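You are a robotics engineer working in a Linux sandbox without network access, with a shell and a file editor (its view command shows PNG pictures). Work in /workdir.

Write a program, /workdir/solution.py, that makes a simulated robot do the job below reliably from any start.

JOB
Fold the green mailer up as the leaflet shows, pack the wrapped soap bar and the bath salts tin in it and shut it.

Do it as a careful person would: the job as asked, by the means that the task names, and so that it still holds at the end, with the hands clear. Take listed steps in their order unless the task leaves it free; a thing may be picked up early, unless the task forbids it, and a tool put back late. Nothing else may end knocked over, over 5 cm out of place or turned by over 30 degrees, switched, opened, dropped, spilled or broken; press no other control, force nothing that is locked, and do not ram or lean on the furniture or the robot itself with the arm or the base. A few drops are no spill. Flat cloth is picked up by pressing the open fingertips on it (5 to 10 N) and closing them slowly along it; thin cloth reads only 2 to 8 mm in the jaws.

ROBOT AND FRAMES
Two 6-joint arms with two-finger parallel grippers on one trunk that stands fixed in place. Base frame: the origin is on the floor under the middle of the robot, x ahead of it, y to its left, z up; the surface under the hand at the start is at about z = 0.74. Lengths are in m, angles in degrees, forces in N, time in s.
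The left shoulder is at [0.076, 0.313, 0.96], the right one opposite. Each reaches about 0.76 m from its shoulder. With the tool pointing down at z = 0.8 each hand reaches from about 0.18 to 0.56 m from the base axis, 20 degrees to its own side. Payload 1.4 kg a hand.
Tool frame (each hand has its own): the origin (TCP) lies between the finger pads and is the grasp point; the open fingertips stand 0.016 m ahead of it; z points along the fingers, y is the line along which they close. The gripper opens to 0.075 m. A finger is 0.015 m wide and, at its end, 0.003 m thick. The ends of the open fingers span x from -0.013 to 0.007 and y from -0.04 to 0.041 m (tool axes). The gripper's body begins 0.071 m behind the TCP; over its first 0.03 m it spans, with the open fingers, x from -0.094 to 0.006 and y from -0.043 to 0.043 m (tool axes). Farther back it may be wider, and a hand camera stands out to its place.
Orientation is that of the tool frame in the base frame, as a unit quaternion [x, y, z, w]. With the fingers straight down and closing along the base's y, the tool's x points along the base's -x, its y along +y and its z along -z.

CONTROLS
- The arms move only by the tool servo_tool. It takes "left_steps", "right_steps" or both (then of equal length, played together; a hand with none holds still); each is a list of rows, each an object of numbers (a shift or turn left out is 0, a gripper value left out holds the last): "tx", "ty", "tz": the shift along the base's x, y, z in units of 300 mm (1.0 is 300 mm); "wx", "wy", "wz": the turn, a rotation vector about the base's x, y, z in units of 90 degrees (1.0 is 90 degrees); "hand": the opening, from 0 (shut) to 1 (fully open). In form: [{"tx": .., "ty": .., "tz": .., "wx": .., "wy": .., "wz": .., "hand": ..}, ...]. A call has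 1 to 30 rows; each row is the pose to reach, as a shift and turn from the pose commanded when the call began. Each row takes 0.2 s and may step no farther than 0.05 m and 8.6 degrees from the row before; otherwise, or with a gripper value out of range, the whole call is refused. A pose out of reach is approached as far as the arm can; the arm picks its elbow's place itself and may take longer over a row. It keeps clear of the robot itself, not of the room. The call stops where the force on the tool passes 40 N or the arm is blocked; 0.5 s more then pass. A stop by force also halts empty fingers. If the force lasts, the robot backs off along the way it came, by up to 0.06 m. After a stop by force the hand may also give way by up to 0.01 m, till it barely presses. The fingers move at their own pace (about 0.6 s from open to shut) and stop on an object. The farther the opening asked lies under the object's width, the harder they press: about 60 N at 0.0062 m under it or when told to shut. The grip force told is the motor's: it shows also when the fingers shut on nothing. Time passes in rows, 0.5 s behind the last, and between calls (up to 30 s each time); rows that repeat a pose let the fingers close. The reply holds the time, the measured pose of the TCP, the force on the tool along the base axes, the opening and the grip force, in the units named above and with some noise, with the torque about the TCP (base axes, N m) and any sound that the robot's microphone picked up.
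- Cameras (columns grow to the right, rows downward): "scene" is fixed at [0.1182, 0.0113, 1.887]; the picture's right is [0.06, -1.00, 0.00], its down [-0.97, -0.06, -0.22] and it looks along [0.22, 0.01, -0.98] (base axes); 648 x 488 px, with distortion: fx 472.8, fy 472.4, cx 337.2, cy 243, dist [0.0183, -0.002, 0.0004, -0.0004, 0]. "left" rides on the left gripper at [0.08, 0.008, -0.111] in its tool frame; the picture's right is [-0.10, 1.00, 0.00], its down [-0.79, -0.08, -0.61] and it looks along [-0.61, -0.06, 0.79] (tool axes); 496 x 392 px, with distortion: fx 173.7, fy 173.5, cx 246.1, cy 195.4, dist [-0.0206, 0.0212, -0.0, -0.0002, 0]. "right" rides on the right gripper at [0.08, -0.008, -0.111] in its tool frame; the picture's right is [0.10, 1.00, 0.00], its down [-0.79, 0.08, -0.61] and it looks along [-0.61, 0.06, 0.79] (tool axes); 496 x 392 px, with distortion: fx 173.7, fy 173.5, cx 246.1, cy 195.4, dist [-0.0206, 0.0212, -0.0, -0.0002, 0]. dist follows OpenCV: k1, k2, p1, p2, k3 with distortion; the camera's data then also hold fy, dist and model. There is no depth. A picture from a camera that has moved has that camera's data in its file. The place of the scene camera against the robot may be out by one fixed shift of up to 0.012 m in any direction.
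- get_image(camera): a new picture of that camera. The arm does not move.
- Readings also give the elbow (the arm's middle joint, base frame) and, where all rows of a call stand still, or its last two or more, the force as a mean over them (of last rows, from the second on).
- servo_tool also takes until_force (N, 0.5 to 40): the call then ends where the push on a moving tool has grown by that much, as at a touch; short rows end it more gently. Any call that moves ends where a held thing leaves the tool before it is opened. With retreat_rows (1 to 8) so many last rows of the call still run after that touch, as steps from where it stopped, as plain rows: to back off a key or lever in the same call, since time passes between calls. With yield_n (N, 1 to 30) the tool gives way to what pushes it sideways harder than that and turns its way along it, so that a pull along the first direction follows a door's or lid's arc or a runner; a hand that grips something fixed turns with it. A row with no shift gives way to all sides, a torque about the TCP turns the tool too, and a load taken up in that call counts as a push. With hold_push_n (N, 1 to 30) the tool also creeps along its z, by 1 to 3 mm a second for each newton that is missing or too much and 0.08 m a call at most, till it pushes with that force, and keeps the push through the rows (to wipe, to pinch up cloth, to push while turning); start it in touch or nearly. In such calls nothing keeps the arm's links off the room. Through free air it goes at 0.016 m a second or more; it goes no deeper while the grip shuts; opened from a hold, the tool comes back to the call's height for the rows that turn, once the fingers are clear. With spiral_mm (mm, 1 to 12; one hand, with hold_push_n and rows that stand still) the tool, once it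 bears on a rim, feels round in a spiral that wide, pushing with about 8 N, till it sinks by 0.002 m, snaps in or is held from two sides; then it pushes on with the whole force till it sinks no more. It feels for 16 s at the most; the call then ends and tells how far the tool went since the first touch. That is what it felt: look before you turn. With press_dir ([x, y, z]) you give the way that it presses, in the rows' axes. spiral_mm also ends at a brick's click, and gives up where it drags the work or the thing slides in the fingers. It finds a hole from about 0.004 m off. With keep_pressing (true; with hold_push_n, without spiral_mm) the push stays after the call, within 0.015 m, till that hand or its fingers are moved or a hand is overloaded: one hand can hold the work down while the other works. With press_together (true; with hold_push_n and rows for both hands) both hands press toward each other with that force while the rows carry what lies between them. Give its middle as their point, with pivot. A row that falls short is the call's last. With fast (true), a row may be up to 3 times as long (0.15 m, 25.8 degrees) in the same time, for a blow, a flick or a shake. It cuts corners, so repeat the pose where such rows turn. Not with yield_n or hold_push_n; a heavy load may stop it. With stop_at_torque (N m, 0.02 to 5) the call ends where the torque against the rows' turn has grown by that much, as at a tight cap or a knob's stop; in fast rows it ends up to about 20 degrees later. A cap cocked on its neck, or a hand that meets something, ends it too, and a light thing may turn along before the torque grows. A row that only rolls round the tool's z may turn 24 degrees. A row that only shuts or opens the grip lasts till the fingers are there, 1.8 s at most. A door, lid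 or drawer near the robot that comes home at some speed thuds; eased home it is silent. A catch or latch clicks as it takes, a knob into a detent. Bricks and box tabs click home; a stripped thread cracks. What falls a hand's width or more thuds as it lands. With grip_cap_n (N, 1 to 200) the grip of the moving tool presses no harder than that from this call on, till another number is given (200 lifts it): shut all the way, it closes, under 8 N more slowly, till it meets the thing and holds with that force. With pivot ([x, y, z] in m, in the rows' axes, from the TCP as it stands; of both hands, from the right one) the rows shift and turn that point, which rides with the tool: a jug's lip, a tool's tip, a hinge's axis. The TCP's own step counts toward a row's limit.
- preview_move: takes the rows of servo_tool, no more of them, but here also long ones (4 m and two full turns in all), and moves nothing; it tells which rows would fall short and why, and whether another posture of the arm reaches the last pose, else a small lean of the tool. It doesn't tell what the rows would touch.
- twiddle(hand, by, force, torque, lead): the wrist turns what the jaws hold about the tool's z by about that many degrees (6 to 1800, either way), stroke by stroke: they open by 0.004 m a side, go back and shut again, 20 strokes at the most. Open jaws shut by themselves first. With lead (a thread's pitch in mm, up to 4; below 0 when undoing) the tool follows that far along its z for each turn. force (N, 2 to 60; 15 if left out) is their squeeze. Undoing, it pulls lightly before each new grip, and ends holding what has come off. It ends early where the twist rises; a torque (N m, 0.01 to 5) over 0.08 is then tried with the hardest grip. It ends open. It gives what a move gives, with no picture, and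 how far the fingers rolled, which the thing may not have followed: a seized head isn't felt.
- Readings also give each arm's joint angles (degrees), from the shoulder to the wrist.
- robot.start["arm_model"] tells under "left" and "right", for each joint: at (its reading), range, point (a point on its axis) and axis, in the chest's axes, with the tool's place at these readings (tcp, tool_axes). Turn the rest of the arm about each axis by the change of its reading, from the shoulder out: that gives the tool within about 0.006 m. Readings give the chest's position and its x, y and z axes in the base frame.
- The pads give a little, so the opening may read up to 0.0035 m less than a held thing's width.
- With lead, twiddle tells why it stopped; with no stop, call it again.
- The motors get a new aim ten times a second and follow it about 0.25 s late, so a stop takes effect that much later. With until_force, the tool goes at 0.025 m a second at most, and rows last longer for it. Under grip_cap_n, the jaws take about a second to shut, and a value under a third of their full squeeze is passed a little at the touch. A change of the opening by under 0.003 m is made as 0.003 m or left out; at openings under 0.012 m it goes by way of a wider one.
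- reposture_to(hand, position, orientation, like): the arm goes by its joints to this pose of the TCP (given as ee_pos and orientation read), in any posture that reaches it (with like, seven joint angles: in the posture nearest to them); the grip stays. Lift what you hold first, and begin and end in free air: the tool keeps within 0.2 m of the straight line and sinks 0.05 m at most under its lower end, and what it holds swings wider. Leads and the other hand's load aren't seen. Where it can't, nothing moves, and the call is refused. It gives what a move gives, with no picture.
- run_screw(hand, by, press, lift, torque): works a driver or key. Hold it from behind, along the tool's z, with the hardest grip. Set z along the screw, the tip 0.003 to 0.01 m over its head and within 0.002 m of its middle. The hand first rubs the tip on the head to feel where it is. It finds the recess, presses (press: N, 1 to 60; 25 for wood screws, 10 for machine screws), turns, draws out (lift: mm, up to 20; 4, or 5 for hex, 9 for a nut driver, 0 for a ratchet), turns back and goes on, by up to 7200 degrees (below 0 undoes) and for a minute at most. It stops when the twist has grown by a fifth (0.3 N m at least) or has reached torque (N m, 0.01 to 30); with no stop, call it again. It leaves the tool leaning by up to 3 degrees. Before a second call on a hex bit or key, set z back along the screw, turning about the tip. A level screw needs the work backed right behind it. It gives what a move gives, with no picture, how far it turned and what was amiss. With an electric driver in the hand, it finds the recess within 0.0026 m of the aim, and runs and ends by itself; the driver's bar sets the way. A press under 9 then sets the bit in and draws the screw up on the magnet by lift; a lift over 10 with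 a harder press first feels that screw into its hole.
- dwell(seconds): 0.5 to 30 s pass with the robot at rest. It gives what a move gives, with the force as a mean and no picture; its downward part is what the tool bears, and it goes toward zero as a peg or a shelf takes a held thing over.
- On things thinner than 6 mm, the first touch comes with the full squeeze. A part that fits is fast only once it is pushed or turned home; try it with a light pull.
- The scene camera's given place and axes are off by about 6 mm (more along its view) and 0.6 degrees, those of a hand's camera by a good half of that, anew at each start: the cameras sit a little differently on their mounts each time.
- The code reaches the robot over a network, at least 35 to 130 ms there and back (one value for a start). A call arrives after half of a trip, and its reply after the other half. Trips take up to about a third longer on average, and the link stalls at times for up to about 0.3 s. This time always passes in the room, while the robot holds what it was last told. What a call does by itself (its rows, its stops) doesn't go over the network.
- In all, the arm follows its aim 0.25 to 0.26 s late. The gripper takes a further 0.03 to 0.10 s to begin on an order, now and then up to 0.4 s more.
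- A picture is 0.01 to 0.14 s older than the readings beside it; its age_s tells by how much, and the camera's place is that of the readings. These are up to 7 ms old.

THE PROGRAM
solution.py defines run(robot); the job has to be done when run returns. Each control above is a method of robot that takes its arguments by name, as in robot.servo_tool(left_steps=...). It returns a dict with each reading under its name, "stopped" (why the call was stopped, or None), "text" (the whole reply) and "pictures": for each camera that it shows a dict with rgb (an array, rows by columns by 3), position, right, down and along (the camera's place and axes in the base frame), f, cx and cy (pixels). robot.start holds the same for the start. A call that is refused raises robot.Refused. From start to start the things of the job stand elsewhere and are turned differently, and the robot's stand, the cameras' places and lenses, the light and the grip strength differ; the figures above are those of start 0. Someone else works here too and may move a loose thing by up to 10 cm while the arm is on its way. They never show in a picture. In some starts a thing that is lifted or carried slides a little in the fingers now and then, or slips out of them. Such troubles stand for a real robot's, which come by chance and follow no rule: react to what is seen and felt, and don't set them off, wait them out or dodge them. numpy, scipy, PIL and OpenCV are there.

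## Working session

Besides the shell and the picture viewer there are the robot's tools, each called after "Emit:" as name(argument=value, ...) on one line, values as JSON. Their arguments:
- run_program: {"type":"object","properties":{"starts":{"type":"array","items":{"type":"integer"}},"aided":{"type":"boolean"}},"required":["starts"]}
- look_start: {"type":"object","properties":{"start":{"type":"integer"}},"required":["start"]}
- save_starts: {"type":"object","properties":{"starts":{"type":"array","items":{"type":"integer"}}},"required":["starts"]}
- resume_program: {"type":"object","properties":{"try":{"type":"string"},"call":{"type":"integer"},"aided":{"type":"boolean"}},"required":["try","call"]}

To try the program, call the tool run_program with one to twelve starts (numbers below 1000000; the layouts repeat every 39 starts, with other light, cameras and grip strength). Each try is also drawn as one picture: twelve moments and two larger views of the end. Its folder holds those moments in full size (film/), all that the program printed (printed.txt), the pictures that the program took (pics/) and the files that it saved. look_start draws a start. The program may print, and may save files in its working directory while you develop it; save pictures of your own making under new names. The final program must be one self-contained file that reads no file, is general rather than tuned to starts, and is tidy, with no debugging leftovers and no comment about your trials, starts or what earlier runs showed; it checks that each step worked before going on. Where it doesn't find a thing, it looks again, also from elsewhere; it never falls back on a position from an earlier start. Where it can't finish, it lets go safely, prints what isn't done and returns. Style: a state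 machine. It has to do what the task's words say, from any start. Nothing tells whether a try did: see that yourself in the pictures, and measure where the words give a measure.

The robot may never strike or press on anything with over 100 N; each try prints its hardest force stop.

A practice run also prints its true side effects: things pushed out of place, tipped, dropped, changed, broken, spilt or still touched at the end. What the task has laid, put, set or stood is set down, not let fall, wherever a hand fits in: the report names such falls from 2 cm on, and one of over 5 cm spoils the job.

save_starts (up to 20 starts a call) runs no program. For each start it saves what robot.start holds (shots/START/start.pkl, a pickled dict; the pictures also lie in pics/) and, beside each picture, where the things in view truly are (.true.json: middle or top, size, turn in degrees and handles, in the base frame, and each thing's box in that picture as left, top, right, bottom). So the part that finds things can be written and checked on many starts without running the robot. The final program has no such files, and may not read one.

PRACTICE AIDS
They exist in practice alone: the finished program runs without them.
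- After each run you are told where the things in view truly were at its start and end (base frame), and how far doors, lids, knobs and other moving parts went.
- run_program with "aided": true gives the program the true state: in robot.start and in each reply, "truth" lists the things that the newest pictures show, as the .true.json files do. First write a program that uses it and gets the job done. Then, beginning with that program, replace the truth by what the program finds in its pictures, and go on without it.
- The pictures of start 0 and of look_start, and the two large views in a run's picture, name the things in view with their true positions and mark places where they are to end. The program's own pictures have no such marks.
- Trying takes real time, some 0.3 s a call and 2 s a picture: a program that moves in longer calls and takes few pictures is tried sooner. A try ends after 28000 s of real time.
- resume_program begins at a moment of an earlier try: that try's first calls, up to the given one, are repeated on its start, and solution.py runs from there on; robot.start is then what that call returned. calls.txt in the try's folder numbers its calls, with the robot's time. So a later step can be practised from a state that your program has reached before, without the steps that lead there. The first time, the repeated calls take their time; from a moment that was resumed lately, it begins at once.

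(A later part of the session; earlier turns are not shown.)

```bash
cd /workdir && cat src/l_plan.py src/m_machine.py src/j_lid.py
```

```text
    # ------------------------------------------------------------ room to work

    def slack(self, s, *keys):
        """The least room that these keys leave to a hand.

        It is counted in degrees to the joints' ends, and in steps of 3 mm to the table's edge and to what stands
        at the back.
        """
        arm, rooms = self.rig.arms[HAND[s]], []
        for key in keys:
            edge = key.pose.t[0] - abs(key.pose.R[0, 1]) * (key.grip or 0) / 2 - self.table.near if key.push[2] < -2 else 1.0
            rooms += [min(self.table.clearance(key.pose(HAND_BALLS[:, :3]), HAND_BALLS[:, 3]), edge) / 0.003,
                      arm.angles_for(key.pose, arm.rest)[1]]
        return min(rooms)

    def rehearse(self, steps):
        """Gives the slack that these steps would have, as a function of the mailer's pose and of the least that matters."""
        actor, back = Rehearsal(self), self.box.pose.inverse()
        points = [self.box.rim()[0][::3]]
        for step in steps:
            step.act(actor)
            points.append(actor.box.rim()[0][::3])
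        points = back(np.vstack(points))
        keys = [(s, back @ key.pose, key) for s in HAND for key in actor.rig.noted[HAND[s]]]

        def slack(pose, enough=-90.0):
            least = 90.0
            for i, (s, local, key) in enumerate(keys):
                least = min(least, self.slack(s, Key(pose(local.t), pose.R @ local.R, key.grip, key.push)))
                if least < enough:
                    keys.insert(0, keys.pop(i))           # the likeliest to rule out the next pose too
                    return least
            return min(least, self.table.clearance(pose(points)) / 0.003)
        return slack

    def place_for(self, steps):
        """A pose of the mailer that leaves room for these steps and is near the usual one; and the slack there."""
        slack, best, merit = self.rehearse(steps), (None, -90.0), -10.0
        for pose in PLACES:
            enough = max(merit + 40 * gap(pose, HOME), 2.0)
            if enough >= AMPLE:
                break
            if pose.t[0] > self.table.near + 0.05 and (room := slack(pose, enough)) > enough:
                best, merit = (pose, room), min(room, AMPLE) - 40 * gap(pose, HOME)
        return best


class StandIn:
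    """Takes the rig's place in a rehearsal: notes the keys and moves nothing."""

    def __init__(self, rig):
        self.keys, self.clicks, self.noted = dict(rig.keys), 0, {name: [] for name in SIDES}

    def move(self, speed=None, settle=None, squeeze=None, **paths):
        for name, path in paths.items():
            path = path if isinstance(path, list) else [path]
            for key in path:
                if not any(gap(key.pose, other.pose) < 0.008 and key.push[2] > other.push[2] - 2
                           for other in self.noted[name][-3:]):
                    self.noted[name].append(key)
            self.keys[name] = path[-1]

    def tip(self, name):
        return self.keys[name].pose

    def trim(self, *_, **__):
        pass

    def wait(self, _):
        pass


class Rehearsal(Job):
    """Goes through steps in thought, each with the result that is expected of it."""

    def __init__(self, job):
        self.rig, self.box, self.things, self.pinned = StandIn(job.rig), job.box, job.things, None
        self.loose, self.attempt = set(), 0

    def see(self, pose=None, **angles):
        self.box = self.box.folded(**{name: expected for name, (expected, _) in angles.items()})

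    def peek(self, *_):
        pass

    def gripping(self, *_):
        return True

    def seat_tabs(self, s):
        super().seat_tabs(s)
        return True

    def pack(self, thing):
        self.unpin()
        self.go(thing.side, self.packing_keys(thing))


# ---------------------------------------------------------------- the order of work

class Step:
    """One step: what it is for, how it is done, and how it shows that it is done."""

    def __init__(self, purpose, act, done, tries=3, usual=True):
        self.purpose, self.act, self.done, self.tries, self.usual = purpose, act, done, tries, usual


def bent(least, *panels):
    return lambda job: sum(job.box.angles[panel] for panel in panels) >= least


def ear_step(s, wall):
    return Step(f'fold the {HAND[s]} ears in', lambda job: job.fold_ear(s, wall), bent(68, ear_name(s, wall)))


def side_steps(s):
    top, inner = 'top' + LETTER[s], 'inner' + LETTER[s]
    return [Step('stand the front wall upright', lambda job: job.touch_up(s, 'front'), bent(82, 'front'), usual=False),
            Step('stand the back wall upright', lambda job: job.touch_up(s, 'back'), bent(82, 'back'), usual=False),
            Step(f'lift the {HAND[s]} flap', lambda job: job.lift_flap(s), bent(9, top, inner), 8),
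            Step(f'roll the {HAND[s]} wall in', lambda job: job.roll_side(s), lambda job: job.locked(top), 4)]


def wing_step(s):
    return Step(f'fold the {HAND[s]} wing', lambda job: job.fold_wing(s), bent(84, 'wing' + LETTER[s]))


def packing_step(name):
    return Step(f'pack the {name}', lambda job: job.pack(job.things[name]), lambda job: job.holds(job.things[name]), 6)


STAGES = [       # the steps of one stage are done with the mailer in one place
    [Step('lift the front wall', lambda job: job.lift_front(), bent(8, 'front'), 8),
     Step('lift the lid\'s wing', lambda job: job.lift_wing(), bent(20, 'wingL'), 8),
     Step('fold the back wall up', lambda job: job.fold_back_wall(), bent(70, 'back'))],
    [Step('fold the front wall up', lambda job: job.fold_front_wall(), bent(70, 'front')),
     *[ear_step(s, wall) for s in (LEFT, RIGHT) for wall in ('back', 'front')], *side_steps(RIGHT), *side_steps(LEFT)],
    [Step('fold the tuck flap', lambda job: job.fold_tuck(), bent(42, 'tuck')), wing_step(LEFT), wing_step(RIGHT)],
    [packing_step('soap'), packing_step('tin'),
     Step('crease the lid', lambda job: job.crease_lid(), bent(28, 'lid')),
     Step('shut the lid', lambda job: job.tuck_in(), bent(86, 'lid'))]]


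class Machine:
    """The state machine.  Each state is a method that gives the next state."""

    def __init__(self, job):
        self.job = job
        self.stages = [list(stage) for stage in STAGES]
        self.placed = False
        self.tries = self.troubles = 0

    def run(self):
        state = self.survey
        while state:
            try:
                state = state()
            except Trouble as trouble:
                note('TROUBLE', trouble)
                self.troubles += 1
                self.reason = str(trouble)
                state = self.recover if self.troubles < 15 else self.give_up

    def survey(self):
        self.job.survey()
        return self.clear

    def clear(self):
        """Gets the soap and the tin out of the way of the folding."""
        job = self.job
        for thing in job.things.values():
            for _ in range(4):
                if not job.aside(thing):
                    job.put_aside(thing)
            if not job.aside(thing):
                raise Trouble(f'the {thing.name} stays in the way')
            job.park(HAND[thing.side])
        job.see(job.box.pose)
        self.cleared = True
        return self.choose

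    def choose(self):
        """Strikes the steps that are done off the list."""
        while self.stages and self.stages[0][0].done(self.job):
            self.stages[0].pop(0)
            self.tries = 0
            if not self.stages[0]:
                self.stages.pop(0)
                self.placed = False
        if not self.stages:
            return self.finish
        if self.tries >= self.stages[0][0].tries:
            self.reason = 'it did not work in several tries'
            return self.give_up
        return self.place

    def place(self):
        """Slides the mailer to where there is room for the stage, or for its first steps, unless it stands well enough."""
        job, (step, *rest) = self.job, self.stages[0]
        if self.placed and job.rehearse([step])(job.box.pose) > 2:
            return self.work
        rest = [later for later in rest if later.usual]
        for count in dict.fromkeys((len(rest), len(rest) // 2, 0)):
            goal, room = job.place_for([step, *rest[:count]])
            if room > (7 if count else 2):
                slack = job.rehearse([step, *rest[:count]])
                note('PLACE', goal.t, round(heading(goal.R[:, 0])), count, len(rest), 'room', round(room), 'here', round(slack(job.box.pose)), 'gap', round(gap(job.box.pose, goal), 3))
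                if gap(job.box.pose, goal) > 0.04 or slack(job.box.pose) < min(room, AMPLE) - 3:
                    job.bring(goal, slack)
                self.placed = True
                return self.work
        raise Trouble(f'there is no room on the table to {step.purpose}')

    def work(self):
        self.job.attempt = self.tries
        self.tries += 1
        note('STEP', self.stages[0][0].purpose, self.tries)
        save(self.job, machine=self)
        self.stages[0][0].act(self.job)
        return self.choose

    def recover(self):
        self.job.withdraw()
        if self.job.table is None:
            return self.survey
        self.job.see(self.job.box.pose)
        for thing in self.job.things.values():
            if not self.job.holds(thing):
                self.job.search(thing)
        return self.choose if getattr(self, 'cleared', False) else self.clear

    def finish(self):
        self.job.unpin()
        self.job.park()
        print('Done: the mailer is folded, packed and shut.')

    def give_up(self):
        print(f'Not done: {", ".join(dict.fromkeys(step.purpose for stage in self.stages for step in stage))} '
              f'({self.reason}).')
        note('GIVE UP', self.reason)
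        self.job.withdraw()




    # ------------------------------------------------------------ the lid's flaps

    def on_tuck(self, lid, tuck, grip, out=0.0, askew=0.0, **more):
        """The key at which the left hand has the tuck flap's left end between its fingers."""
        box, slant = self.box.folded(lid=lid, tuck=tuck), 15
        R = box.panels['tuck'].R @ ry(askew) @ aim((cos(slant), -sin(slant), 0), (0, -1, 0))
        return Key(box.at(-58, 249, 0, 'tuck') - R[:, 2] * out / 1000, R, grip, **more)

    def fold_tuck(self, end=112):
        """Takes the tuck flap by its end and rolls it over."""
        self.pin(RIGHT, 'side')
        lid, tuck, key = self.box.angles['lid'], self.box.angles['tuck'], self.on_tuck
        self.go(LEFT, [key(lid + 12, tuck - 12, 0.06, 90, 22), key(lid + 4, tuck, 0.06, 45, 18),
                       key(lid + 4, tuck, 0.06, 0, 8, speed=0.06), key(lid + 5, tuck, 0.03)])
        self.go(LEFT, key(lid + 5, tuck, 0.0, wait=5), squeeze=40)
        self.peek(LEFT, 'tuck gripped')
        self.go(LEFT, [key(np.interp(a, (60, end), (lid + 5, 66 - end)), a, 0.0) for a in steps(tuck, end, 10)],
                speed=0.08)
        self.peek(LEFT, 'tuck over')
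        self.rig.wait(2)
        rest = SET * (end - YIELD)
        self.go(LEFT, [key(np.interp(a, (rest, end), (lid, 66 - end)), a, 0.0) for a in steps(end, rest, 10)], speed=0.08)
        self.go(LEFT, [key(lid, rest, 0.03, wait=2, speed=0.08), key(lid, rest, 0.03, 45, speed=0.08),
                       key(lid + 8, rest, 0.03, 80, 15), self.ready(LEFT)])
        self.see(tuck=(58, 30), lid=(lid, 15))

    def at_wing(self, s, out, front, opening, **more):
        """The key at which the foremost fingertip stands this far (mm) out from the wing's crease and before the lid."""
        box, slant = self.box, 5
        R = box.panels['lid'].R @ ry(-s * 15) @ aim((-s * cos(slant), -sin(slant), 0), (0, -1, 0))
        across = R[:, 1] * np.sign(R[:, 1] @ box.way(0, 0, 1, 'lid'))
        return Key(box.at(s * (82.6 + out), 173, front, 'lid') - across * opening / 2000, R, opening / 1000, **more)

    def fold_wing(self, s, gap=21, hold=6):
        """Sweeps a wing round with one finger, the other passing behind the lid, and pinches it over."""
        self.pin(-s, 'side' if s == LEFT else 'wing')
        rest, lid = self.box.angles['wing' + LETTER[s]], self.box.angles['lid']

        def key(*a, **more):
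            return self.at_wing(s, *a, **more)

        behind = 53 * sin(rest) - 20
        self.go(s, [key(110, behind + 40, 10), key(85, behind, 10), key(42, behind, 10, speed=0.08)])
        sweep = [key(42 * cos(a) + 2, 42 * sin(a) + np.interp(a, (0, 20, 45, 75, 100), (-2, 8, 10, 3, 0)),
                     np.interp(a, (20, 75), (10, 56))) for a in steps(rest, 105, 15)]
        self.go(s, sweep, speed=0.06)
        self.peek(s, 'swept')
        self.go(s, [key(-24, 32, 48), key(-31, 22, 34)], speed=0.05, squeeze=20)
        self.peek(s, 'under')
        self.go(s, key(-36, gap - 10, gap, wait=2), speed=0.04)
        self.peek(s, 'pinched')
        self.rig.wait(hold)
        self.go(s, [key(-30, 24, 36), key(-12, 38, 50), key(12, 40, 50), key(70, 50, 50)], speed=0.08)
        self.go(s, self.ready(s))
        self.see(lid=(lid - 3, 15), **{'wing' + LETTER[s]: (92, 30)})

    # ------------------------------------------------------------ shutting

    def on_lid(self, lid, force, gap=0.0, reach=95, drag=0.0, **more):
        """The key at which the left hand's shut fingers hold the lid at this angle by its outer face."""
        box, R = self.box.folded(lid=lid), self.axes(LEFT, (42, np.interp(lid, (-35, 0), (12, 0)), 0))
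        gap += box.pierced('lid', Pose(box.at(0, 118 + reach, 0, 'lid'), R)(FINGERS))
        return Key(box.at(0, 118 + reach, -gap, 'lid'), R, 0.0, force * box.way(0, -drag, 1, 'lid'), **more)

    def crease_lid(self):
        """Swings the lid down, its wings going inside, while the other hand keeps the mailer from sliding."""
        self.unpin()
        lid, lean = self.box.angles['lid'], (38, 23, 100)

        def swing(first, last):
            return [self.on_lid(a, np.interp(a, (lid, 10), (0, 1)), 0, np.interp(a, (0, 85), (98, 75)), np.interp(a, (0, 25), (0, 1)))
                    for a in steps(first, last, 10)]

        behind = self.on_lid(lid, 0, 12)
        self.rig.move(left=[self.key(LEFT, 160, 100, 200, (42, 10, 0)),
                            Key(behind.pose.t + self.box.way(-0.06, 0.01, 0.05), behind.pose.R), behind],
                      right=[self.key(RIGHT, 60, -100, 100, lean), self.key(RIGHT, -8, -78, 38, lean), self.key(RIGHT, -8, -60, 36, lean)])
        self.peek(-1, 'behind')
        self.rig.move(speed=0.06, left=swing(lid, 30), right=self.key(RIGHT, -8, -60, 36, lean, push=self.box.way(0, 0.6)))
        self.peek(-1, '30')
        self.go(RIGHT, [self.key(RIGHT, -8, -75, 36, lean), self.key(RIGHT, 90, -90, 90, lean), self.ready(RIGHT)])
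        self.peek(-1, 'alone')
        self.go(LEFT, swing(30, 74), speed=0.06)
        self.peek(-1, '74')
        self.rig.wait(3)
        back = [self.on_lid(a, 0.5, 0, 75) for a in (60, 45, 30, 22)]
        self.go(LEFT, [*back, self.raised(back[-1], 0.05), self.ready(LEFT)], speed=0.08)
        self.see(lid=(42, 25))

    def astride(self, lid, tuck, force, gap=0.0, **more):
        """The key at which the right hand has one fingertip on the tuck flap and the other on or over the lid."""
        box, opening = self.box.folded(lid=lid, tuck=tuck), 0.046
        across = box.way(0, cos(ASTRIDE[1]), sin(ASTRIDE[1]))
        reach = ((opening - 0.003) * -across @ box.way(0, 0, 1, 'lid')) / sin(tuck)
        tip = box.at(0, 227.3 + (38 if tuck < 95 else min(42, 1000 * reach)), -1 - gap, 'tuck')
        return Key(tip + across * opening / 2, self.axes(RIGHT, ASTRIDE), opening, force * box.way(0, 0, 1, 'tuck'), **more)

    def over_lid(self, lid, force, gap=0.0, **more):
        """The key at which the rear finger of the open right hand holds the lid down."""
        box, opening = self.box.folded(lid=lid), 0.072
        across = box.way(0, cos(ASTRIDE[1]), sin(ASTRIDE[1]))
        return Key(box.at(0, 186, -2 - gap, 'lid') - across * opening / 2, self.axes(RIGHT, ASTRIDE), opening,
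                   force * box.way(0, 0, 1, 'lid'), **more)

    def tuck_in(self):
        """With the left hand behind the mailer, the right one bends the tuck flap in and takes the lid down."""
        lid, tuck, lean = self.box.angles['lid'], self.box.angles['tuck'], (48, 0, 90)
        self.go(LEFT, [self.key(LEFT, 140, 110, 100, lean), self.key(LEFT, -50, 116, 40, lean), self.key(LEFT, -60, 112, 8, lean),
                     self.key(LEFT, -60, 90, 4, lean, speed=0.04), self.key(LEFT, -60, 90, 2, lean, push=-6 * UP)])
        start = self.astride(lid, tuck, 0, 12)
        self.go(RIGHT, [self.backed(start, 0.06), start])
        self.peek(1, 'at tuck')
        self.go(RIGHT, [self.astride(lid, tuck + 15, 0.8), self.astride(min(lid, 44), 90, 1.6), self.astride(44, 114, 2.2)],
                speed=0.04)
        self.peek(1, 'bent')
        self.go(RIGHT, [self.astride(56, 115, 2.1), self.astride(65, 112, 1.8)], speed=0.04)
        self.peek(1, 'entered')
        self.go(RIGHT, [self.over_lid(68, 0.8, wait=2), self.over_lid(78, 1.5), self.over_lid(90, 3), self.over_lid(91, 6)],
                speed=0.04)
        self.peek(1, 'down')
        self.rig.wait(6)
        self.go(RIGHT, [*self.let_up(RIGHT), self.over_lid(90, 0, 70), self.ready(RIGHT)])
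        self.go(LEFT, [*self.let_up(LEFT), self.key(LEFT, -45, 115, 40, lean), self.key(LEFT, 60, 110, 150, lean), self.ready(LEFT)])
        self.see(lid=(91, 45), tuck=(88, 35))
```

```bash
cd /workdir && cat src/k_move.py src/f_track.py exp/ops.py exp/all.py exp/dev.py
```

```text
    # ------------------------------------------------------------ sliding the mailer

    def stop_toward(self, goal):
        """Where to slide the mailer next, on a way to the goal that keeps it off what stands at the back."""
        now, rim = self.box.pose, self.box.pose.inverse()(self.box.rim()[0][::3])

        def cost(a, b):
            step = b.minus(a)
            nearness = [max(0, 0.02 - self.table.clearance(a.nudged(step * k)(rim))) for k in np.linspace(0.1, 1, 10)]
            return 0.01 + gap(a, b) * (1 + 200 * sum(nearness))

        stops = [Pose(a.t + vec(dx, dy, 0), b.R) for a in (now, goal) for b in (now, goal)
                 for dx in (0, -0.03, -0.06) for dy in (0, 0.05) if a.t[0] + dx > max(0.29, self.table.near + 0.05)]
        stop = min((s for s in stops if gap(now, s) > 0.025), key=lambda s: cost(now, s) + cost(s, goal), default=goal)
        step = (stop if cost(now, stop) + cost(stop, goal) < cost(now, goal) else goal).minus(now)
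        return now.nudged(step / max(1, np.linalg.norm(step[:3]) / 0.12, abs(step[5]) / np.radians(30)))

    def drag(self, goal, force=7.0):
        """Slides the blank to this pose with a fingertip of each hand pressed on it; tells whether there was a hold."""
        box, step = self.box, goal.minus(self.box.pose)
        low = max(map(abs, box.angles.values())) < 40
        spots = [spot for spot in DRAG_SPOTS
                 if sum(abs(box.angles[name]) for name in lineage(NAMES[panel_at(mm(*spot))])[:-1]) < 7]
        poses = [box.pose.nudged(step * k) for k in np.linspace(0, 1, 4)]
        options = {s: [] for s in HAND}
        for s, spot in itertools.product(HAND, spots if low else DRAG_SPOTS[:4]):
            track = np.array([pose(mm(*spot, 2)) for pose in poses])
            for R in [hand_axes(s * 40, out) for out in (4, 20, -12)] if low else \
                    [self.axes(s, lean) for lean in ((20, 0, 20), (24, 0, 60), (24, 25, 45))]:
                slack = self.slack(s, *[Key(point, R, push=-force * UP) for point in track])
                options[s].append((min(12, slack), track, R))
        pairs = [(min(a[0], b[0]) + 15 * min((a[1] - b[1])[:, 1].min(), 0.34), a, b)
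                 for a in options[LEFT] for b in options[RIGHT]
                 if (a[1] - b[1])[:, 1].min() > 0.22 and min(a[0], b[0]) > 3]
        if not pairs:
            return False
        holds = dict(zip(SIDES, max(pairs, key=lambda pair: pair[0])[1:]))
        self.rig.move(squeeze=40, **{name: [Key(track[0] + 0.07 * UP, R, 0.0), Key(track[0] + 0.014 * UP, R, speed=0.1),
                                            Key(track[0], R, speed=0.025), Key(track[0], R, push=-force * UP, wait=1)]
                                     for name, (_, track, R) in holds.items()})
        for name in SIDES: rep(self, name, 'down')
        self.rig.move(speed=0.07, **{name: [Key(point + self.rig.tip(name).t - track[0] + 0.001 * UP, R,
                                                push=force * (0.3 * unit(track[-1] - track[0]) - UP)) for point in track]
                                     for name, (_, track, R) in holds.items()})
        for name in SIDES:
            rep(self, name, 'dragged')
            self.rig.trim(name, np.eye(3)[:2], 0.004, 0.03)
        for name in SIDES: rep(self, name, 'trimmed')
        self.rig.move(**{name: [*self.let_up(s), self.raised(self.rig.here(name), 0.09)] for s, name in HAND.items()})
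        self.see(goal)
        return True

    def tow(self, goal):
        """Slides the half-made mailer to this pose by its front wall."""
        box, s = self.box, LEFT if self.box.pose.t[1] > -0.02 else RIGHT
        R, step = self.axes(s, (15, 94 - box.angles['front'], 90)), goal.minus(box.pose)
        hold = Key(box.at(s * 36, -98, 0, 'front'), R, 0.036, speed=0.06)
        held = [box.pose.nudged(step * k) @ box.pose.inverse() @ hold.pose for k in np.linspace(0, 1, 4)]
        self.go(s, [self.backed(hold, 0.07), hold])
        self.go(s, Key(hold.pose.t, R, 0.0, wait=5), squeeze=40)
        self.go(s, [*[Key(pose.t + 0.003 * UP, pose.R) for pose in held], Key(held[-1].t, held[-1].R)], speed=0.06)
        self.rig.trim(HAND[s], np.eye(3)[:2], 0.003)
        free = Key(held[-1].t, held[-1].R, 0.036, wait=3)
        self.box = Mailer(goal, box.angles)
        self.go(s, [free, self.backed(free, 0.07), self.ready(s)])
        self.see(goal)

    def bring(self, goal, slack):
        """Slides the mailer, stroke by stroke, till it is near the goal and has about as much slack as there."""
        self.unpin()
        enough = min(slack(goal), AMPLE) - 3
        for _ in range(12):
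            left = gap(self.box.pose, goal)
            if left < 0.007 or left < 0.02 and slack(self.box.pose) > enough:
                break
            stop = self.stop_toward(goal)
            if self.box.angles['front'] > 65:
                self.tow(stop)
            elif not any(self.drag(self.box.pose.nudged(stop.minus(self.box.pose) * k)) for k in (1, 0.5, 0.25)):
                raise Trouble('there is no hold to slide the blank by')
        if gap(self.box.pose, goal) > 0.03:
            raise Trouble('the mailer does not slide to its place')
        self.rig.move(**{name: self.ready(s) for s, name in HAND.items()})
        self.see()

    # ------------------------------------------------------------ the soap and the tin

    def best_heading(self, s, point, headings, tilt):
        """Of these headings of the hand at a point on the table: the best one's slack, and that heading."""
        def slack(yaw):
            return self.slack(s, *[Key(point + z * UP, hand_axes(yaw, tilt)) for z in (0.005, 0.07)])
        return max(((min(slack(yaw), 14), yaw) for yaw in headings), key=lambda pair: pair[0])

    def grasp_for(self, thing, tilt):
        """The slack and the heading of the best grasp of a thing with the fingers tilted so."""
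        s, point = thing.side, thing.pose.t
        outward = heading(point - self.rig.arms[HAND[s]].points[0])
        if thing.round:
            return self.best_heading(s, point, [outward + s * a for a in (0, 25, -25, 50, 75, 100)], tilt)
        along = wrap(2 * (heading(thing.pose.R[:, 0]) - outward)) / 2
        return self.best_heading(s, point, [outward + along, outward + along - np.copysign(180, along)], tilt)

    def search(self, thing):
        """Finds a thing anew, looking from one place after another."""
        name, side = HAND[thing.side], -thing.side
        views = [self.rig.look(camera) for camera in ('scene', *SIDES)]
        for x, y, z, yaw in LOOKOUTS:
            if thing.find(views):
                return
            self.rig.move(**{name: Key((x, side * y, z), hand_axes(side * yaw, 10), OPENING)})
            views = [self.rig.look(name), self.rig.look('scene')]
        if not thing.find(views):
            raise Trouble(f'the {thing.name} is nowhere to be seen')

    def hover(self, thing, R):
        """Looks at a thing from close by; tells whether it still lies about where it lay."""
        s = thing.side
        over = thing.pose.t + np.interp(-R[2, 2], (0.75, 0.9), (0.16, 0.085)) * UP - 0.02 * R[:, 2]
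        back = unit((self.rig.arms[HAND[s]].points[0] - over) * (1, 1, 0))
        keys = [Key(over + back * d, R, OPENING) for d in np.arange(0, 0.17, 0.02)]
        self.go(s, next((key for key in keys if self.slack(s, key) > 3), keys[-1]), speed=0.2, settle=2)
        score, pose = thing.fit([self.rig.look(HAND[s])], thing.pose.t, 0.024, 0.06)
        note('hover', thing.name, round(score, 2), pose.minus(thing.pose))
        same = score > 0.3 and abs(pose.R[:, 0] @ thing.pose.R[:, 0]) > cos(20)
        if score > 0.3:
            thing.pose = pose
        else:
            self.search(thing)
        return same

    def pick(self, thing, yaw, tilt):
        """Takes hold of a thing, and gives the heading that the hand then has."""
        s, before = thing.side, thing.pose
        if not self.hover(thing, hand_axes(yaw, tilt)):
            raise Moved(f'the {thing.name} had been moved')
        yaw += wrap(2 * np.degrees(thing.pose.minus(before)[5])) / 2
        hold = Key(thing.pose.t + 0.0055 * UP, hand_axes(yaw, tilt), OPENING, speed=0.05)
        self.go(s, [self.raised(hold, 0.05), self.raised(hold, 0.028), hold])
        self.go(s, Key(hold.pose.t, hold.pose.R, 0.0, wait=7), squeeze=20)
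        self.check_grip(thing)
        return yaw

    def check_grip(self, thing):
        if abs(self.rig.width(HAND[thing.side]) - thing.width + 0.001) > 0.004:
            raise Moved(f'the {thing.name} is not in the fingers')

    def set_down(self, thing, point, R):
        """Lowers the held thing till it stands, and lets go of it."""
        s, foot, opening = thing.side, point + 0.0055 * UP, thing.width + 0.008
        self.go(s, [Key(foot + 0.01 * UP, R, speed=0.08), Key(foot, R, push=-2 * UP, speed=0.03, wait=1)])
        self.check_grip(thing)
        self.go(s, [Key(foot, R, opening, wait=3), Key(foot + 0.09 * UP, R, opening, speed=0.08)])
        thing.pose = Pose(vec(*point[:2], TABLE), rz(0 if thing.round else heading(R[:, 1]) - 90))

    def draw_near(self, thing, toward):
        """Slides a thing that is too far to grasp with the shut fingertips on its top."""
        s = thing.side
        outward = heading(thing.pose.t - self.rig.arms[HAND[s]].points[0])
        for tilt in (44, 52, 60):
            R = hand_axes(outward, tilt) @ rz(-s * 90)
            if self.slack(s, *[Key(thing.pose.t + z * UP, R) for z in (0.02, 0.07)]) > 10:
                break
        if not self.hover(thing, hand_axes(outward, 42)):
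            raise Moved(f'the {thing.name} had been moved')
        top, shift = thing.pose.t + (thing.HEIGHT + 0.003) * UP, 0.13 * unit(toward - thing.pose.t)
        self.go(s, [Key(top + 0.05 * UP, R, 0.0), Key(top + 0.01 * UP, R), Key(top, R, push=-5 * UP, speed=0.03, wait=1),
                    Key(top + shift, R, push=10 * shift - 5 * UP, speed=0.06), Key(top + shift + 0.07 * UP, R)], squeeze=40)
        self.search(thing)

    def put_aside(self, thing):
        """Takes a thing to its own side of the table, where it is out of the way and easy to take."""
        s, spot = thing.side, self.spot_for(thing)
        for tilt in (20, 35, 5, -10):
            (here, yaw), (there, end) = self.grasp_for(thing, tilt), self.best_heading(s, spot, ASIDE_HEADINGS[s], tilt)
            if min(here, there) > 7:
                break
        else:
            return self.draw_near(thing, (spot + vec(0.45, -s * 0.2, TABLE)) / 2)
        yaw = self.pick(thing, yaw, tilt)
        start = thing.pose.t
        self.go(s, [Key(start + (spot - start) * k + 0.022 * UP, hand_axes(yaw + (end - yaw) * k, tilt), speed=speed)
                    for k, speed in ((0, 0.05), (0.33, 0.12), (0.67, 0.12), (1, 0.12))])
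        self.set_down(thing, spot, hand_axes(end, tilt))
        self.hover(thing, hand_axes(end, tilt))

    def spot_for(self, thing):
        s = thing.side
        spots = [vec(max(x, self.table.near + 0.06), -s * 0.47, TABLE) for x in ASIDE_DEPTHS[s]]
        return max(spots, key=lambda spot: self.best_heading(s, spot, ASIDE_HEADINGS[s], 20)[0])

    def packing_keys(self, thing):
        """The way of the hand that holds a thing, from beside the mailer to the thing's place in it."""
        x, y, turned = PACKED_AT[thing.name]
        point, R = self.box.at(x, y, CARD * 500), hand_axes(self.box.yaw + turned, 20)
        return [Key(self.box.at(thing.side * 170, 0, 100), R), Key(point + 0.09 * UP, R), Key(point + 0.0055 * UP, R)]

    def pack(self, thing):
        s = thing.side
        self.unpin()
        slack, yaw = self.grasp_for(thing, 20)
        if slack < 4:
            self.put_aside(thing)
            raise Moved(f'the {thing.name} lay awkwardly')
        yaw = self.pick(thing, yaw, 20)
        beside, over, down = self.packing_keys(thing)
        end, lifted = yaw + wrap(heading(over.pose.R[:, 1]) - 90 - yaw), thing.pose.t + 0.03 * UP
        self.go(s, [Key(lifted, hand_axes(yaw, 20), speed=0.06),
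                    Key((lifted + beside.pose.t) / 2, hand_axes((yaw + end) / 2, 20)), beside, over], speed=0.12)
        self.check_grip(thing)
        self.rig.trim(HAND[s], np.eye(3)[:2], 0.002)
        self.set_down(thing, down.pose.t - 0.0055 * UP, down.pose.R)
        score, thing.pose = thing.fit([self.rig.look(HAND[s])], thing.pose.t, 0.024)
        note('packed', thing.name, round(score, 2), self.box.pose.inverse()(thing.pose.t))
        self.go(s, [beside, self.ready(s)])
        self.see()
        if score < 0.25:
            self.search(thing)

    def holds(self, thing):
        """Whether the thing lies in the mailer."""
        x, y, _ = np.abs(self.box.pose.inverse()(thing.outline())).max(0)
        return x < 0.09 and y < 0.06

# ---------------------------------------------------------------- following the mailer as it is folded

class Sight:
    """A view made ready to be compared with the mailer.  doubt is the uncertainty of its pose (m, degrees)."""

    def __init__(self, view, doubt):
        self.view, self.told = view, view.pose
        self.doubt = np.repeat([doubt[0], np.radians(doubt[1])], 3)
        light, plain = view.soft[..., 1], view.green < 0.085
        robot = (light < 72) & (warmth(view.soft) < 0.04) | (light > 175) & (view.name == 'scene')
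        self.covered = cv2.morphologyEx((plain & robot).astype(np.float32), cv2.MORPH_OPEN, np.ones((4, 4)))
        self.vote = (np.where(plain, -1, 1) * (1 - self.covered)).astype(np.float32)

    def edges(self, mailer, mask):
        """The rim points at which the green should be seen to end: numbers, places, picture places and normals."""
        view, (points, ways) = self.view, mailer.rim()
        faces, eye = mailer.R[RIM_PANEL, :, 2], view.pose.t - points
        facing, far = np.sign((faces * eye).sum(1))[:, None], np.linalg.norm(eye, axis=1)
        cut_pixels = RIM_CUT * (np.cross(ways, faces) * eye).sum(1) * CARD * view.f[0] / far ** 2
        points = points + faces * facing * CARD / 2
        uv = view.project(points)
        along = view.project(points + ways * 1e-3) - uv
        normals = facing * along[:, ::-1] * vec(-1, 1) / (np.linalg.norm(along, axis=1)[:, None] + 1e-9)
        behind = sample(mask, (uv + 2.5 * normals)[None])[0]
        covered = sample(self.covered, np.stack([uv - 2 * normals, uv + 2 * normals])).max(0)
        seen = np.flatnonzero(((cut_pixels > 0.45) | (behind == 0)) & (covered < 0.3) & view.inside(uv, 4)
                              & (eye @ view.pose.R[:, 2] < -0.02))
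        seen = seen[~mailer.hides(points[seen], view.pose.t)]
        return seen, points[seen], uv[seen], normals[seen]

    def drops(self, uv, normals, reach):
        """How clearly (0 to 1) the green ends within reach pixels of each place, and how far out."""
        if not len(uv):
            return np.zeros(0), np.zeros(0)
        s = np.arange(-reach - 1.5, reach + 1.6, 0.5)
        line = uv[:, None] + normals[:, None] * s[None, :, None]
        green, free = sample(self.view.green, line), sample(self.covered, line + 1.5 * normals[:, None]) < 0.3
        drop = (green[:, :-4] - green[:, 4:]) * (green[:, :-4] > 0.075) * free[:, 4:]
        rows, s = np.arange(len(uv)), s[2:-2]
        nearness = np.exp(-0.5 * (s / reach) ** 2)
        best = (np.minimum(drop, 0.04 + drop / 8) * nearness)[:, 1:-1].argmax(1) + 1
        before, peak, after = (drop[rows, best + k] for k in (-1, 0, 1))
        offset = s[best] + np.clip(0.25 * (after - before) / np.maximum(2 * peak - before - after, 1e-4), -0.5, 0.5)
        return np.clip(peak / 0.03 - 0.4, 0, 1) * nearness[best] ** 0.5, offset

    def agreement(self, mailer, reach=2.0):
        """How well this mailer agrees with the picture: a score, and the clearness of each edge point."""
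        mask = mailer.silhouette(self.view)
        clear = self.drops(*self.edges(mailer, mask)[2:], reach)[0]
        pixel = 100 * np.linalg.norm(self.view.pose.t - mailer.pose.t) / self.view.f[0]
        return (clear - 0.3).sum() + 0.25 * pixel ** 2 * cv2.mean(self.vote * mask)[0] * mask.size, clear


def refine(sights, mailer, spreads, reaches):
    """Fits the mailer's pose, the creases named in spreads and the cameras' poses to the edges in the pictures."""
    loose, first = [NAMES.index(name) for name in spreads], mailer
    size = 3 + len(loose)
    spread = np.concatenate([(0.02, 0.02, 0.2), np.radians(list(spreads.values())), *[s.doubt for s in sights]])
    x = np.concatenate([np.zeros(size), *[s.view.pose.minus(s.told) for s in sights]])
    for reach in reaches:
        H, g = np.diag(spread ** -2.0), -x / spread ** 2
        hinges = [(mailer.at(*PANELS[name][1], 0, name), mailer.way(*PANELS[name][2], 0, name)) for name in spreads]
        for k, sight in enumerate(sights):
            view = sight.view
            seen, points, uv, normals = sight.edges(mailer, mailer.silhouette(view))
            clear, offset = sight.drops(uv, normals, reach)
            slope = np.stack([((view.project(points + d) - uv) * normals).sum(1) for d in 1e-4 * np.eye(3)], 1) / 1e-4
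            J = np.zeros((len(seen), len(x)))
            J[:, :2], J[:, 2] = slope[:, :2], np.cross(points - mailer.pose.t, slope)[:, 2]
            for j, (point, axis) in enumerate(hinges):
                J[:, 3 + j] = RIM_HANGS_ON[seen, loose[j]] * (np.cross(points - point, slope) @ axis)
            J[:, size + 6 * k:size + 6 * k + 6] = -np.hstack([slope, np.cross(points - view.pose.t, slope)])
            variance = 0.6 ** 2 + (0.0008 * np.linalg.norm(slope, axis=1)) ** 2
            weight = 0.3 * clear / (variance + offset ** 2 * min(1, 3 / reach) ** 2)
            H, g = H + J.T @ (J * weight[:, None]), g + J.T @ (weight * offset)
        x = x + np.linalg.solve(H, g)
        mailer = Mailer(first.pose.nudged(np.r_[x[:2], 0, 0, 0, x[2]]),
                        first.angles | {name: first.angles[name] + np.degrees(d) for name, d in zip(spreads, x[3:])})
        for sight, shift in zip(sights, x[size:].reshape(-1, 6)):
            sight.view.pose = sight.told.nudged(shift)
    return mailer


def likely_pose(scene, mailer):
    """Where the mailer's outline fits the view from above best, within 0.14 m and 45 degrees of its pose."""
    view, best = scene.view, (-np.inf,)
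    pixel = (view.pose.t[2] - TABLE) / view.f[0]
    reach, edge = int(0.14 / pixel), 300
    vote = np.pad(scene.vote, edge)
    for yaw in range(-45, 46, 3):
        turned = Mailer(Pose(mailer.pose.t, rz(yaw) @ mailer.pose.R), mailer.angles)
        mask = turned.silhouette(view).astype(np.float32)
        u, v, w, h = cv2.boundingRect(mask.astype(np.uint8))
        score = cv2.matchTemplate(vote[edge + v - reach:edge + v + h + reach, edge + u - reach:edge + u + w + reach],
                                  mask[v:v + h, u:u + w], cv2.TM_CCORR)
        _, top, _, place = cv2.minMaxLoc(score)
        best = max(best, (top - abs(yaw), place, yaw))
    uv = view.project(mailer.pose.t + np.array([(0, 0, 0), mm(1, 0, 0), mm(0, 1, 0)]))
    shift = np.linalg.solve((uv[1:] - uv[0]).T, np.subtract(best[1], reach))
    return Pose(mailer.pose.t + mm(*shift, 0), rz(best[2]) @ mailer.pose.R)


def track(sights, before, pose, angles, touched):
    """The mailer as the pictures show it, and the share of its edges that were found.

    pose is where it is expected, angles gives the expected angle and the range of each crease that has been worked on
    since, and touched names the creases that are no longer flat.  The last sight is the view from above.
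    """
    guess = Mailer(pose, before.angles | {name: angle for name, (angle, _) in angles.items()})
    spreads = {name: angles.get(name, (0, 3))[1] for name in NAMES if name in touched}
    poses, found = [pose, likely_pose(sights[-1], guess)], []

    def score(mailer):
        surprise = sum(min(4, 2 * ((mailer.angles[name] - angle) / within) ** 2) for name, (angle, within) in angles.items())
        return sum(sight.agreement(mailer)[0] for sight in sights) - surprise

    for start in poses[:1 + (gap(*poses) > 0.008)]:
        for sight in sights:
            sight.view.pose = sight.told
        mailer = refine(sights, Mailer(start, guess.angles), spreads, (8, 6, 4))
        for whole in (True, False):
            for name in (name for name in NAMES if name in angles):
                (angle, within), now = angles[name], mailer.angles[name]
                low, high = min(angle - within, before.angles[name] - 5), max(angle + within, before.angles[name] + 5)
                trials = [now, *np.arange(low, high, 3)] if whole else now + np.arange(-12, 13, 3)
                mailer = max((mailer.folded(**{name: trial}) for trial in trials), key=score)
            mailer = refine(sights, mailer, spreads, (4, 3, 2) if whole else (2, 2, 2))
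        found.append((score(mailer), np.concatenate([sight.agreement(mailer)[1] for sight in sights]).mean(), mailer))
    _, share, mailer = max(found, key=lambda fit: fit[0])
    return mailer, share


PEEK=True
def _peek(job,s,tag):
    if PEEK: tell(job,'  . '+tag,(HAND[s],))
    rep(job,HAND[s],'' if PEEK else tag)
Job.peek=_peek
def _surveyed(job,views):
    T=job.rig.robot.truth
    note('table near',job.table.near,'far',np.round(job.table.far[40:-40:12],2))
    if 'green mailer' in T:
        job.shift=job.box.pose@true_pose(job).inverse(); note('shift',job.shift.minus(Pose()))
        for th,n in zip(job.things.values(),('wrapped soap bar','bath salts tin')):
            if n in T: note('  ',th.name,th.pose.t,'err',np.round((th.pose.t-job.shift(np.array(T[n]['centre'])))[:2]*1000,1))
    save(job,'surveyed')
Job.surveyed=_surveyed
_see0,_track0=Job.see,track
def _see(job,pose=None,**angles):
    global JOB
    JOB=job; job.__dict__.setdefault('loose',set()); job.rig.robot.all={}
    return _see0(job,pose,**angles)
Job.see=_see
def track(sights,before,pose,angles,touched):
    job=JOB; rig=job.rig; dump=[dict(vdump(s.view,job),doubt=(s.doubt[0],np.degrees(s.doubt[3]))) for s in sights]
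    t0=time.process_time(); m,share=_track0(sights,before,pose,angles,touched); dt=time.process_time()-t0
    T=rig.robot.all; true=None; txt=''
    if 'green mailer' in T:
        tp=job.shift@true_pose(job); true=(tp.t,tp.R,{k:T[k]['now'] for k in NAMES[1:] if k in T},T['green mailer']['tilt'])
        txt=f"err {np.round(m.pose.minus(tp)[[0,1,5]]*(1000,1000,57.3),1)} tilt {true[3]}"
    A=true[2] if true else {}
    ang=' '.join(f"{k}{'*'*(k in angles)}={m.angles[k]:.0f}"+(f"({m.angles[k]-A[k]:+.0f})" if k in A else '') for k in NAMES[1:] if k in touched or abs(A.get(k,m.angles[k])-m.angles[k])>3)
    note(f'[{rig.robot.n}] SEE {share:.2f} {dt:.1f}s at',np.round(m.pose.t[:2],3),round(m.yaw,1),'off',np.round(m.pose.minus(pose)[[0,1,5]]*(1000,1000,57.3),1),txt,ang)
    pickle.dump(dict(views=dump,before=(before.pose.t,before.pose.R,before.angles),true=true,got=(m.pose.t,m.pose.R,m.angles,share),
        pose=(pose.t,pose.R),angles=angles,touched=set(touched),pinned=job.pinned,
        things={n:(t.pose.t,t.pose.R) for n,t in job.things.items()},tips={h:(rig.tip(h).t,rig.tip(h).R,rig.width(h),rig.keys[h].push) for h in SIDES}),open(f'see_{rig.robot.n:04d}.pkl','wb'))
    return m,share
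def fine(job,*names): note('     ',' '.join(f"{k}={job.rig.robot.truth[k]['now']}" for k in names))
def main(job):
    machine_of(job).run()
import pickle, builtins, base64, time, zlib
np.set_printoptions(precision=4, suppress=True, linewidth=220)
def note(*a):
    if isinstance(__import__('sys')._getframe(1).f_locals.get('self'),Rehearsal): return
    with open('log.txt','a') as f: builtins.print(*a,file=f)
TNAME={'front wall':'front','back wall':'back','lid':'lid','tuck flap':'tuck'}
for _s,_n in (('right','R'),('left','L')):
    for _a,_b in (('outer wall','outer'),('wall top','top'),('inner wall','inner'),('front ear','earF'),('back ear','earB'),('lid wing','wing')): TNAME[f'{_s} {_a}']=_b+_n
class Spy:
    """dev: counts calls, keeps the truth"""
    def __init__(s,robot,start=None,n=0): s.r=robot; s.start=start or robot.start; s.n=n; s.truth={}; s.fresh={}; s.Refused=robot.Refused
    def __getattr__(s,k):
        if k.startswith('__') or k=='r': raise AttributeError(k)
        def f(**kw):
            out=getattr(s.r,k)(**kw); s.n+=1
            if k=='servo_tool':
                s.fresh={}
                for l in out['text'].split('\n'):
                    if not l.startswith(('clock','left_','right_','chest','left joints','right joints','stops so far')): note('   TEXT',s.n,l)
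            for t in out.get('truth',[]) if k=='get_image' else []:
                n=t['name'].replace('green mailer ',''); n=TNAME.get(n,n); s.truth[n]=t; s.fresh[n]=t; s.__dict__.setdefault('all',{})[n]=t
            return out
        return f
    def __getstate__(s): return {k:v for k,v in s.__dict__.items() if k not in('r','Refused')}
    def __setstate__(s,d): s.__dict__.update(d)
def tstr(T):
    m=T.get('green mailer'); s=f"M {m['centre']} yaw {m['yaw']} tilt {m['tilt']} " if m else ''
    return s+' '.join(f"{k}={T[k]['now']:.0f}" for k in NAMES if k in T and abs(T[k]['now'])>=0.5)
def tell(job,tag='',cams=('scene',)):
    vs=[job.rig.look(c) for c in cams]; note(f'[{job.rig.robot.n}]',tag,tstr(job.rig.robot.fresh)); return vs
def rep(job,name,tag=''):
    if isinstance(job,Rehearsal): return
    rig=job.rig; e=rig.tip(name).minus(rig.keys[name].pose)
    loc=job.box.pose.inverse()(rig.tip(name).t)*1000 if job.box is not None else ''
    note(f'   [{rig.robot.n}]',tag,name,'tip',np.round(rig.tip(name).t,4),'box',np.round(loc,1),'err',np.round(e[:3]*1000,1),np.round(np.degrees(e[3:]),1),'F',rig.reply[name+'_ft_force'],'w',rig.width(name))
def true_box(job):
    T=job.rig.robot.truth; m=T['green mailer']
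    return Mailer.lying(*m['centre'][:2],m['yaw'],{k:T[k]['now'] for k in NAMES[1:] if k in T})
def _enc(o):
    if type(o).__name__ in ('Pose','Arm','Rig','Key','Mailer','Job','Spy','Table','Thing'):
        return {'__cls__':type(o).__name__,'d':{k:_enc(v) for k,v in (o.__getstate__() if isinstance(o,Spy) else o.__dict__).items() if k not in('start','views')}}
    if isinstance(o,dict): return {k:_enc(v) for k,v in o.items() if k not in('pictures',)}
    if isinstance(o,(list,tuple)): return type(o)(_enc(v) for v in o)
    return o
def _dec(o):
    if isinstance(o,dict) and '__cls__' in o:
        c=globals()[o['__cls__']]; x=c.__new__(c); x.__dict__.update({k:_dec(v) for k,v in o['d'].items()})
        if c.__name__=='Key' and not hasattr(x,'load'): x.load=np.r_[x.push,0,0,0]
        return x
    if isinstance(o,dict): return {k:_dec(v) for k,v in o.items()}
    if isinstance(o,(list,tuple)): return type(o)(_dec(v) for v in o)
    return o
def save(job,tag='',machine=None):
    if machine: job.progress=(len(machine.stages),len(machine.stages[0]),machine.tries-1)
    n=job.rig.robot.n; pickle.dump(_enc(job),open(f'state_{n}.pkl','wb')); note(f'SAVED call {n} t={job.rig.reply["clock"]}',tag)
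def begin(robot):
    if STATE is None: return Job(Spy(robot))
    job=_dec(pickle.loads(zlib.decompress(base64.b64decode(STATE)))); job.__dict__.setdefault('loose',set()); job.rig.__dict__.setdefault('astray',set()); job.rig.robot.r=robot; job.rig.robot.Refused=robot.Refused; return job
_look=Rig.look
def vdump(v,job):
    d=dict(name=v.name,png=cv2.imencode('.png',v.rgb[...,::-1])[1].tobytes(),t=v.pose.t,R=v.pose.R,f=v.f,c=v.c,k=v.k,gains=job.rig.gains.get(v.name,1.0))
    return d
def machine_of(job):
    m=Machine(job)
    if hasattr(job,'progress'):
        a,b,m.tries=job.progress; m.stages=m.stages[len(m.stages)-a:]; m.stages[0]=m.stages[0][len(m.stages[0])-b:]; m.placed=m.cleared=True; m.survey=m.choose
    return m
def run(robot):
    job=begin(robot)
    try: main(job)
    except Exception:
        import traceback; note(traceback.format_exc())
    save(job,'end')
def true_pose(job):
    T=job.rig.robot.truth; m=T['green mailer']; F=job.rig.robot.fresh
    yaw=m['yaw']
    ax=[(F[k]['pivot'],mm(*p,0)) for k,p in (('outerL',(-90.8,0)),('outerR',(90.8,0))) if k in F]
    if len(ax)==2: yaw=(yaw+yaw+wrap(heading(np.subtract(ax[1][0],ax[0][0]))-yaw))/2
    return Mailer.lying(*m['centre'][:2],yaw).pose
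def sync(job,tag='',cams=('scene',)):
    """dev: the box from the truth"""
    vs=tell(job,tag,cams); T=job.rig.robot.truth
    if not hasattr(job,'shift'): job.shift=job.box.pose@true_pose(job).inverse()
    job.box=Mailer(job.shift@true_pose(job),{k:T[k]['now'] for k in NAMES[1:] if k in T}); return vs
```

```bash
cd /workdir && ls runs | tail -30 | tr '\n' ' '; echo; DROP="wingL|lid|earFL|earBL" W=200 ./rl runs/121_start0 "roll the right" 45
```

```text
107_start8 108_start8 109_start0 109_start12 109_start2 109_start4 109_start6 109_start8 110_start12 111_start12 112_start12 113_start12 114_start12 115_start12 116_start12 117_start12 118_start12 119_start0 120_start0 120_start12 120_start15 120_start2 120_start4 120_start8 121_start0 121_start12 121_start15 121_start2 121_start4 121_start8 

STEP roll the right wall in 1
[369] SEE 0.92 [0.375 0.006] -87.5 off [0.1 0.1 0.] err [2.3 0.6 -0.2] front=87(-1) back=82(+1) topR=4(+5) innerR=6(-5) earFR=90(+1) earBR=84(-0)
[372] . outer up 0.366,0.009,-87.0 front=88 back=80 outerR=90 topR=11 innerR=22 earFR=95 earBR=91 | [98.7 -10.8 60.7] err [-4.6 -1.4 -0.6] F [0.9, -4.3, -0.8] w 0.0275
[374] . arc 0.366,0.009,-87.0 front=72 back=68 outerR=71 topR=8 innerR=16 earFR=90 earBR=84 | [147.5 -38.6 23.6] err [-29. -52.3 -32.] F [-3.7, -1.2, 1.7] w 0.0278
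[381] SEE 0.82 [0.375 0.007] -87.1 off [-0.5 0.6 0.3] err [0.7 1.2 0.3] front=84(+12) back=68(-0) outerR*=50(+2) topR*=-20(-28) innerR*=42(+26) earFR=90(+1) earBR=85(+1)
STEP roll the right wall in 2
[384] . outer up 0.366,0.009,-87.0 front=73 back=68 outerR=96 topR=9 innerR=16 earFR=109 earBR=105 | [93.7 -8.4 60.7] err [-2.5 3.7 -0.5] F [-1.8, -0.6, -2.7] w 0.028
[386] . arc 0.366,0.009,-87.0 front=73 back=68 outerR=71 topR=8 innerR=16 earFR=90 earBR=84 | [147.7 -37.3 24.8] err [-27.4 -52.6 -30.8] F [-2.4, -2.2, 0.4] w 0.028
[393] SEE 0.82 [0.375 0.007] -87.1 off [0.1 0. -0.] err [0.8 1.2 0.2] front=85(+12) back=68(-0) outerR*=53(+2) topR*=-32(-40) innerR*=54(+39) earFR=90(+0) earBR=86(+2)
STEP roll the right wall in 3
[396] . outer up 0.366,0.009,-87.0 front=73 back=68 outerR=96 topR=8 innerR=16 earFR=110 earBR=106 | [93.9 -10.6 60.5] err [-4.7 3.4 -0.8] F [-0.6, -1.4, -2.7] w 0.028
[398] . arc 0.366,0.009,-87.0 front=72 back=68 outerR=71 topR=8 innerR=16 earFR=90 earBR=84 | [147.7 -38.7 24.2] err [-28.8 -52.6 -31.4] F [-3.5, -3.0, 1.5] w 0.028
[405] SEE 0.83 [0.375 0.007] -87.1 off [-0.1 -0.2 0.] err [0.7 1. 0.2] front=85(+12) back=67(-1) outerR*=55(+3) topR*=-30(-37) innerR*=52(+36) earFR=90(+1) earBR=86(+2)
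STEP roll the right wall in 4
[408] . outer up 0.366,0.009,-87.0 front=73 back=68 outerR=95 topR=8 innerR=16 earFR=107 earBR=103 | [94.9 -9.2 60.3] err [-3.3 2.4 -1.] F [0.4, -1.7, -2.2] w 0.028
[410] . arc 0.366,0.009,-87.0 front=73 back=68 outerR=72 topR=8 innerR=16 earFR=90 earBR=84 | [146.4 -37.9 25.] err [-28. -51.3 -30.6] F [-3.7, -2.4, 1.2] w 0.028
[417] SEE 0.83 [0.375 0.007] -87.1 off [0. -0. 0.] err [0.7 1. 0.3] front=85(+12) back=67(-1) outerR*=56(+3) topR*=-35(-43) innerR*=57(+41) earFR=90(+0) earBR=86(+2)
GIVE UP it did not work in several tries
```

```bash
cd /workdir && DROP="wingL|lid|earFL|earBL" W=200 ./rl runs/112_start12 "" 50; cat exp/e88.py
```

```text
[422] SEE 0.92 [0.366 0.005] -88.1 off [-0.4 0.8 0.] err [1.5 1.1 -0.3] front=90(-2) back=93(+2) topR=2(-1) innerR=24(+2) earFR=91(+1) earBR=86
[425] . outer up 0.374,0.006,-87.0 front=92 back=89 outerR=90 topR=11 innerR=31 earFR=90 earBR=90 | [96.7 -6.7 62.1] err [-0.7 1.4 1.6] F [2.7, -3.1, -0.6] w 0.0279
[427] . arc 25 0.374,0.006,-86.0 front=92 back=89 outerR=90 topR=17 innerR=36 earFR=90 earBR=90 | [95.4 -7.4 62.] err [-1.2 1.2 1.5] F [-0.1, -5.8, 1.9] w 0.0279
[429] . arc 50 0.374,0.006,-87.0 front=92 back=89 outerR=90 topR=65 innerR=36 earFR=90 earBR=90 | [93.5 -8.1 57.5] err [-1.7 1.5 -1.] F [0.9, -2.8, 3.0] w 0.0281
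[431] . arc 75 0.374,0.006,-87.0 front=91 back=89 outerR=89 topR=101 innerR=52 earFR=90 earBR=90 | [96.8 -11.3 48.1] err [-4.3 -1.6 -8.7] F [-1.1, 0.8, 5.1] w 0.0283
[433] . arc 95 0.374,0.006,-87.0 front=91 back=89 outerR=89 topR=102 innerR=62 earFR=90 earBR=90 | [100.2 -12.8 47.3] err [-5.4 -3.8 -8.3] F [-1.4, 2.2, 6.4] w 0.0285
[435] . 148 0.374,0.006,-87.0 front=91 back=89 outerR=89 topR=100 innerR=64 earFR=90 earBR=90 | [93.8 -13.1 37.5] err [-5.2 -6.5 -5.] F [-3.0, -1.9, 2.0] w 0.0281
[437] . rolled 0.374,0.006,-87.0 front=91 back=89 outerR=89 topR=100 innerR=64 earFR=90 earBR=90 | [86.1 -9.9 24.4] err [-2. 1.5 1.3] F [-3.2, -2.1, 2.9] w 0.0222
[439] . low 0.374,0.006,-86.0 front=91 back=89 outerR=89 topR=100 innerR=64 earFR=90 earBR=90 | [82.7 -9.2 22.3] err [-1.4 5.7 4.3] F [-1.1, 1.7, 4.6] w 0.0184
[441] . pinched 0.374,0.006,-86.0 front=91 back=89 outerR=89 topR=96 innerR=69 earFR=90 earBR=90 | [82.9 -9.2 22.] err [-1.3 5.4 4.] F [-0.4, 0.8, 5.4] w 0.0169
clicks 0
[443] . pinched hard 0.374,0.006,-86.0 front=91 back=89 outerR=90 topR=92 innerR=74 earFR=90 earBR=90 | [82.9 -9.1 22.] err [-1.2 5.4 4.] F [-0.3, 0.7, 5.6] w 0.0161
clicks 0
def main(job):
    job.roll_side(RIGHT); note('locked',job.locked('topR'))
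```

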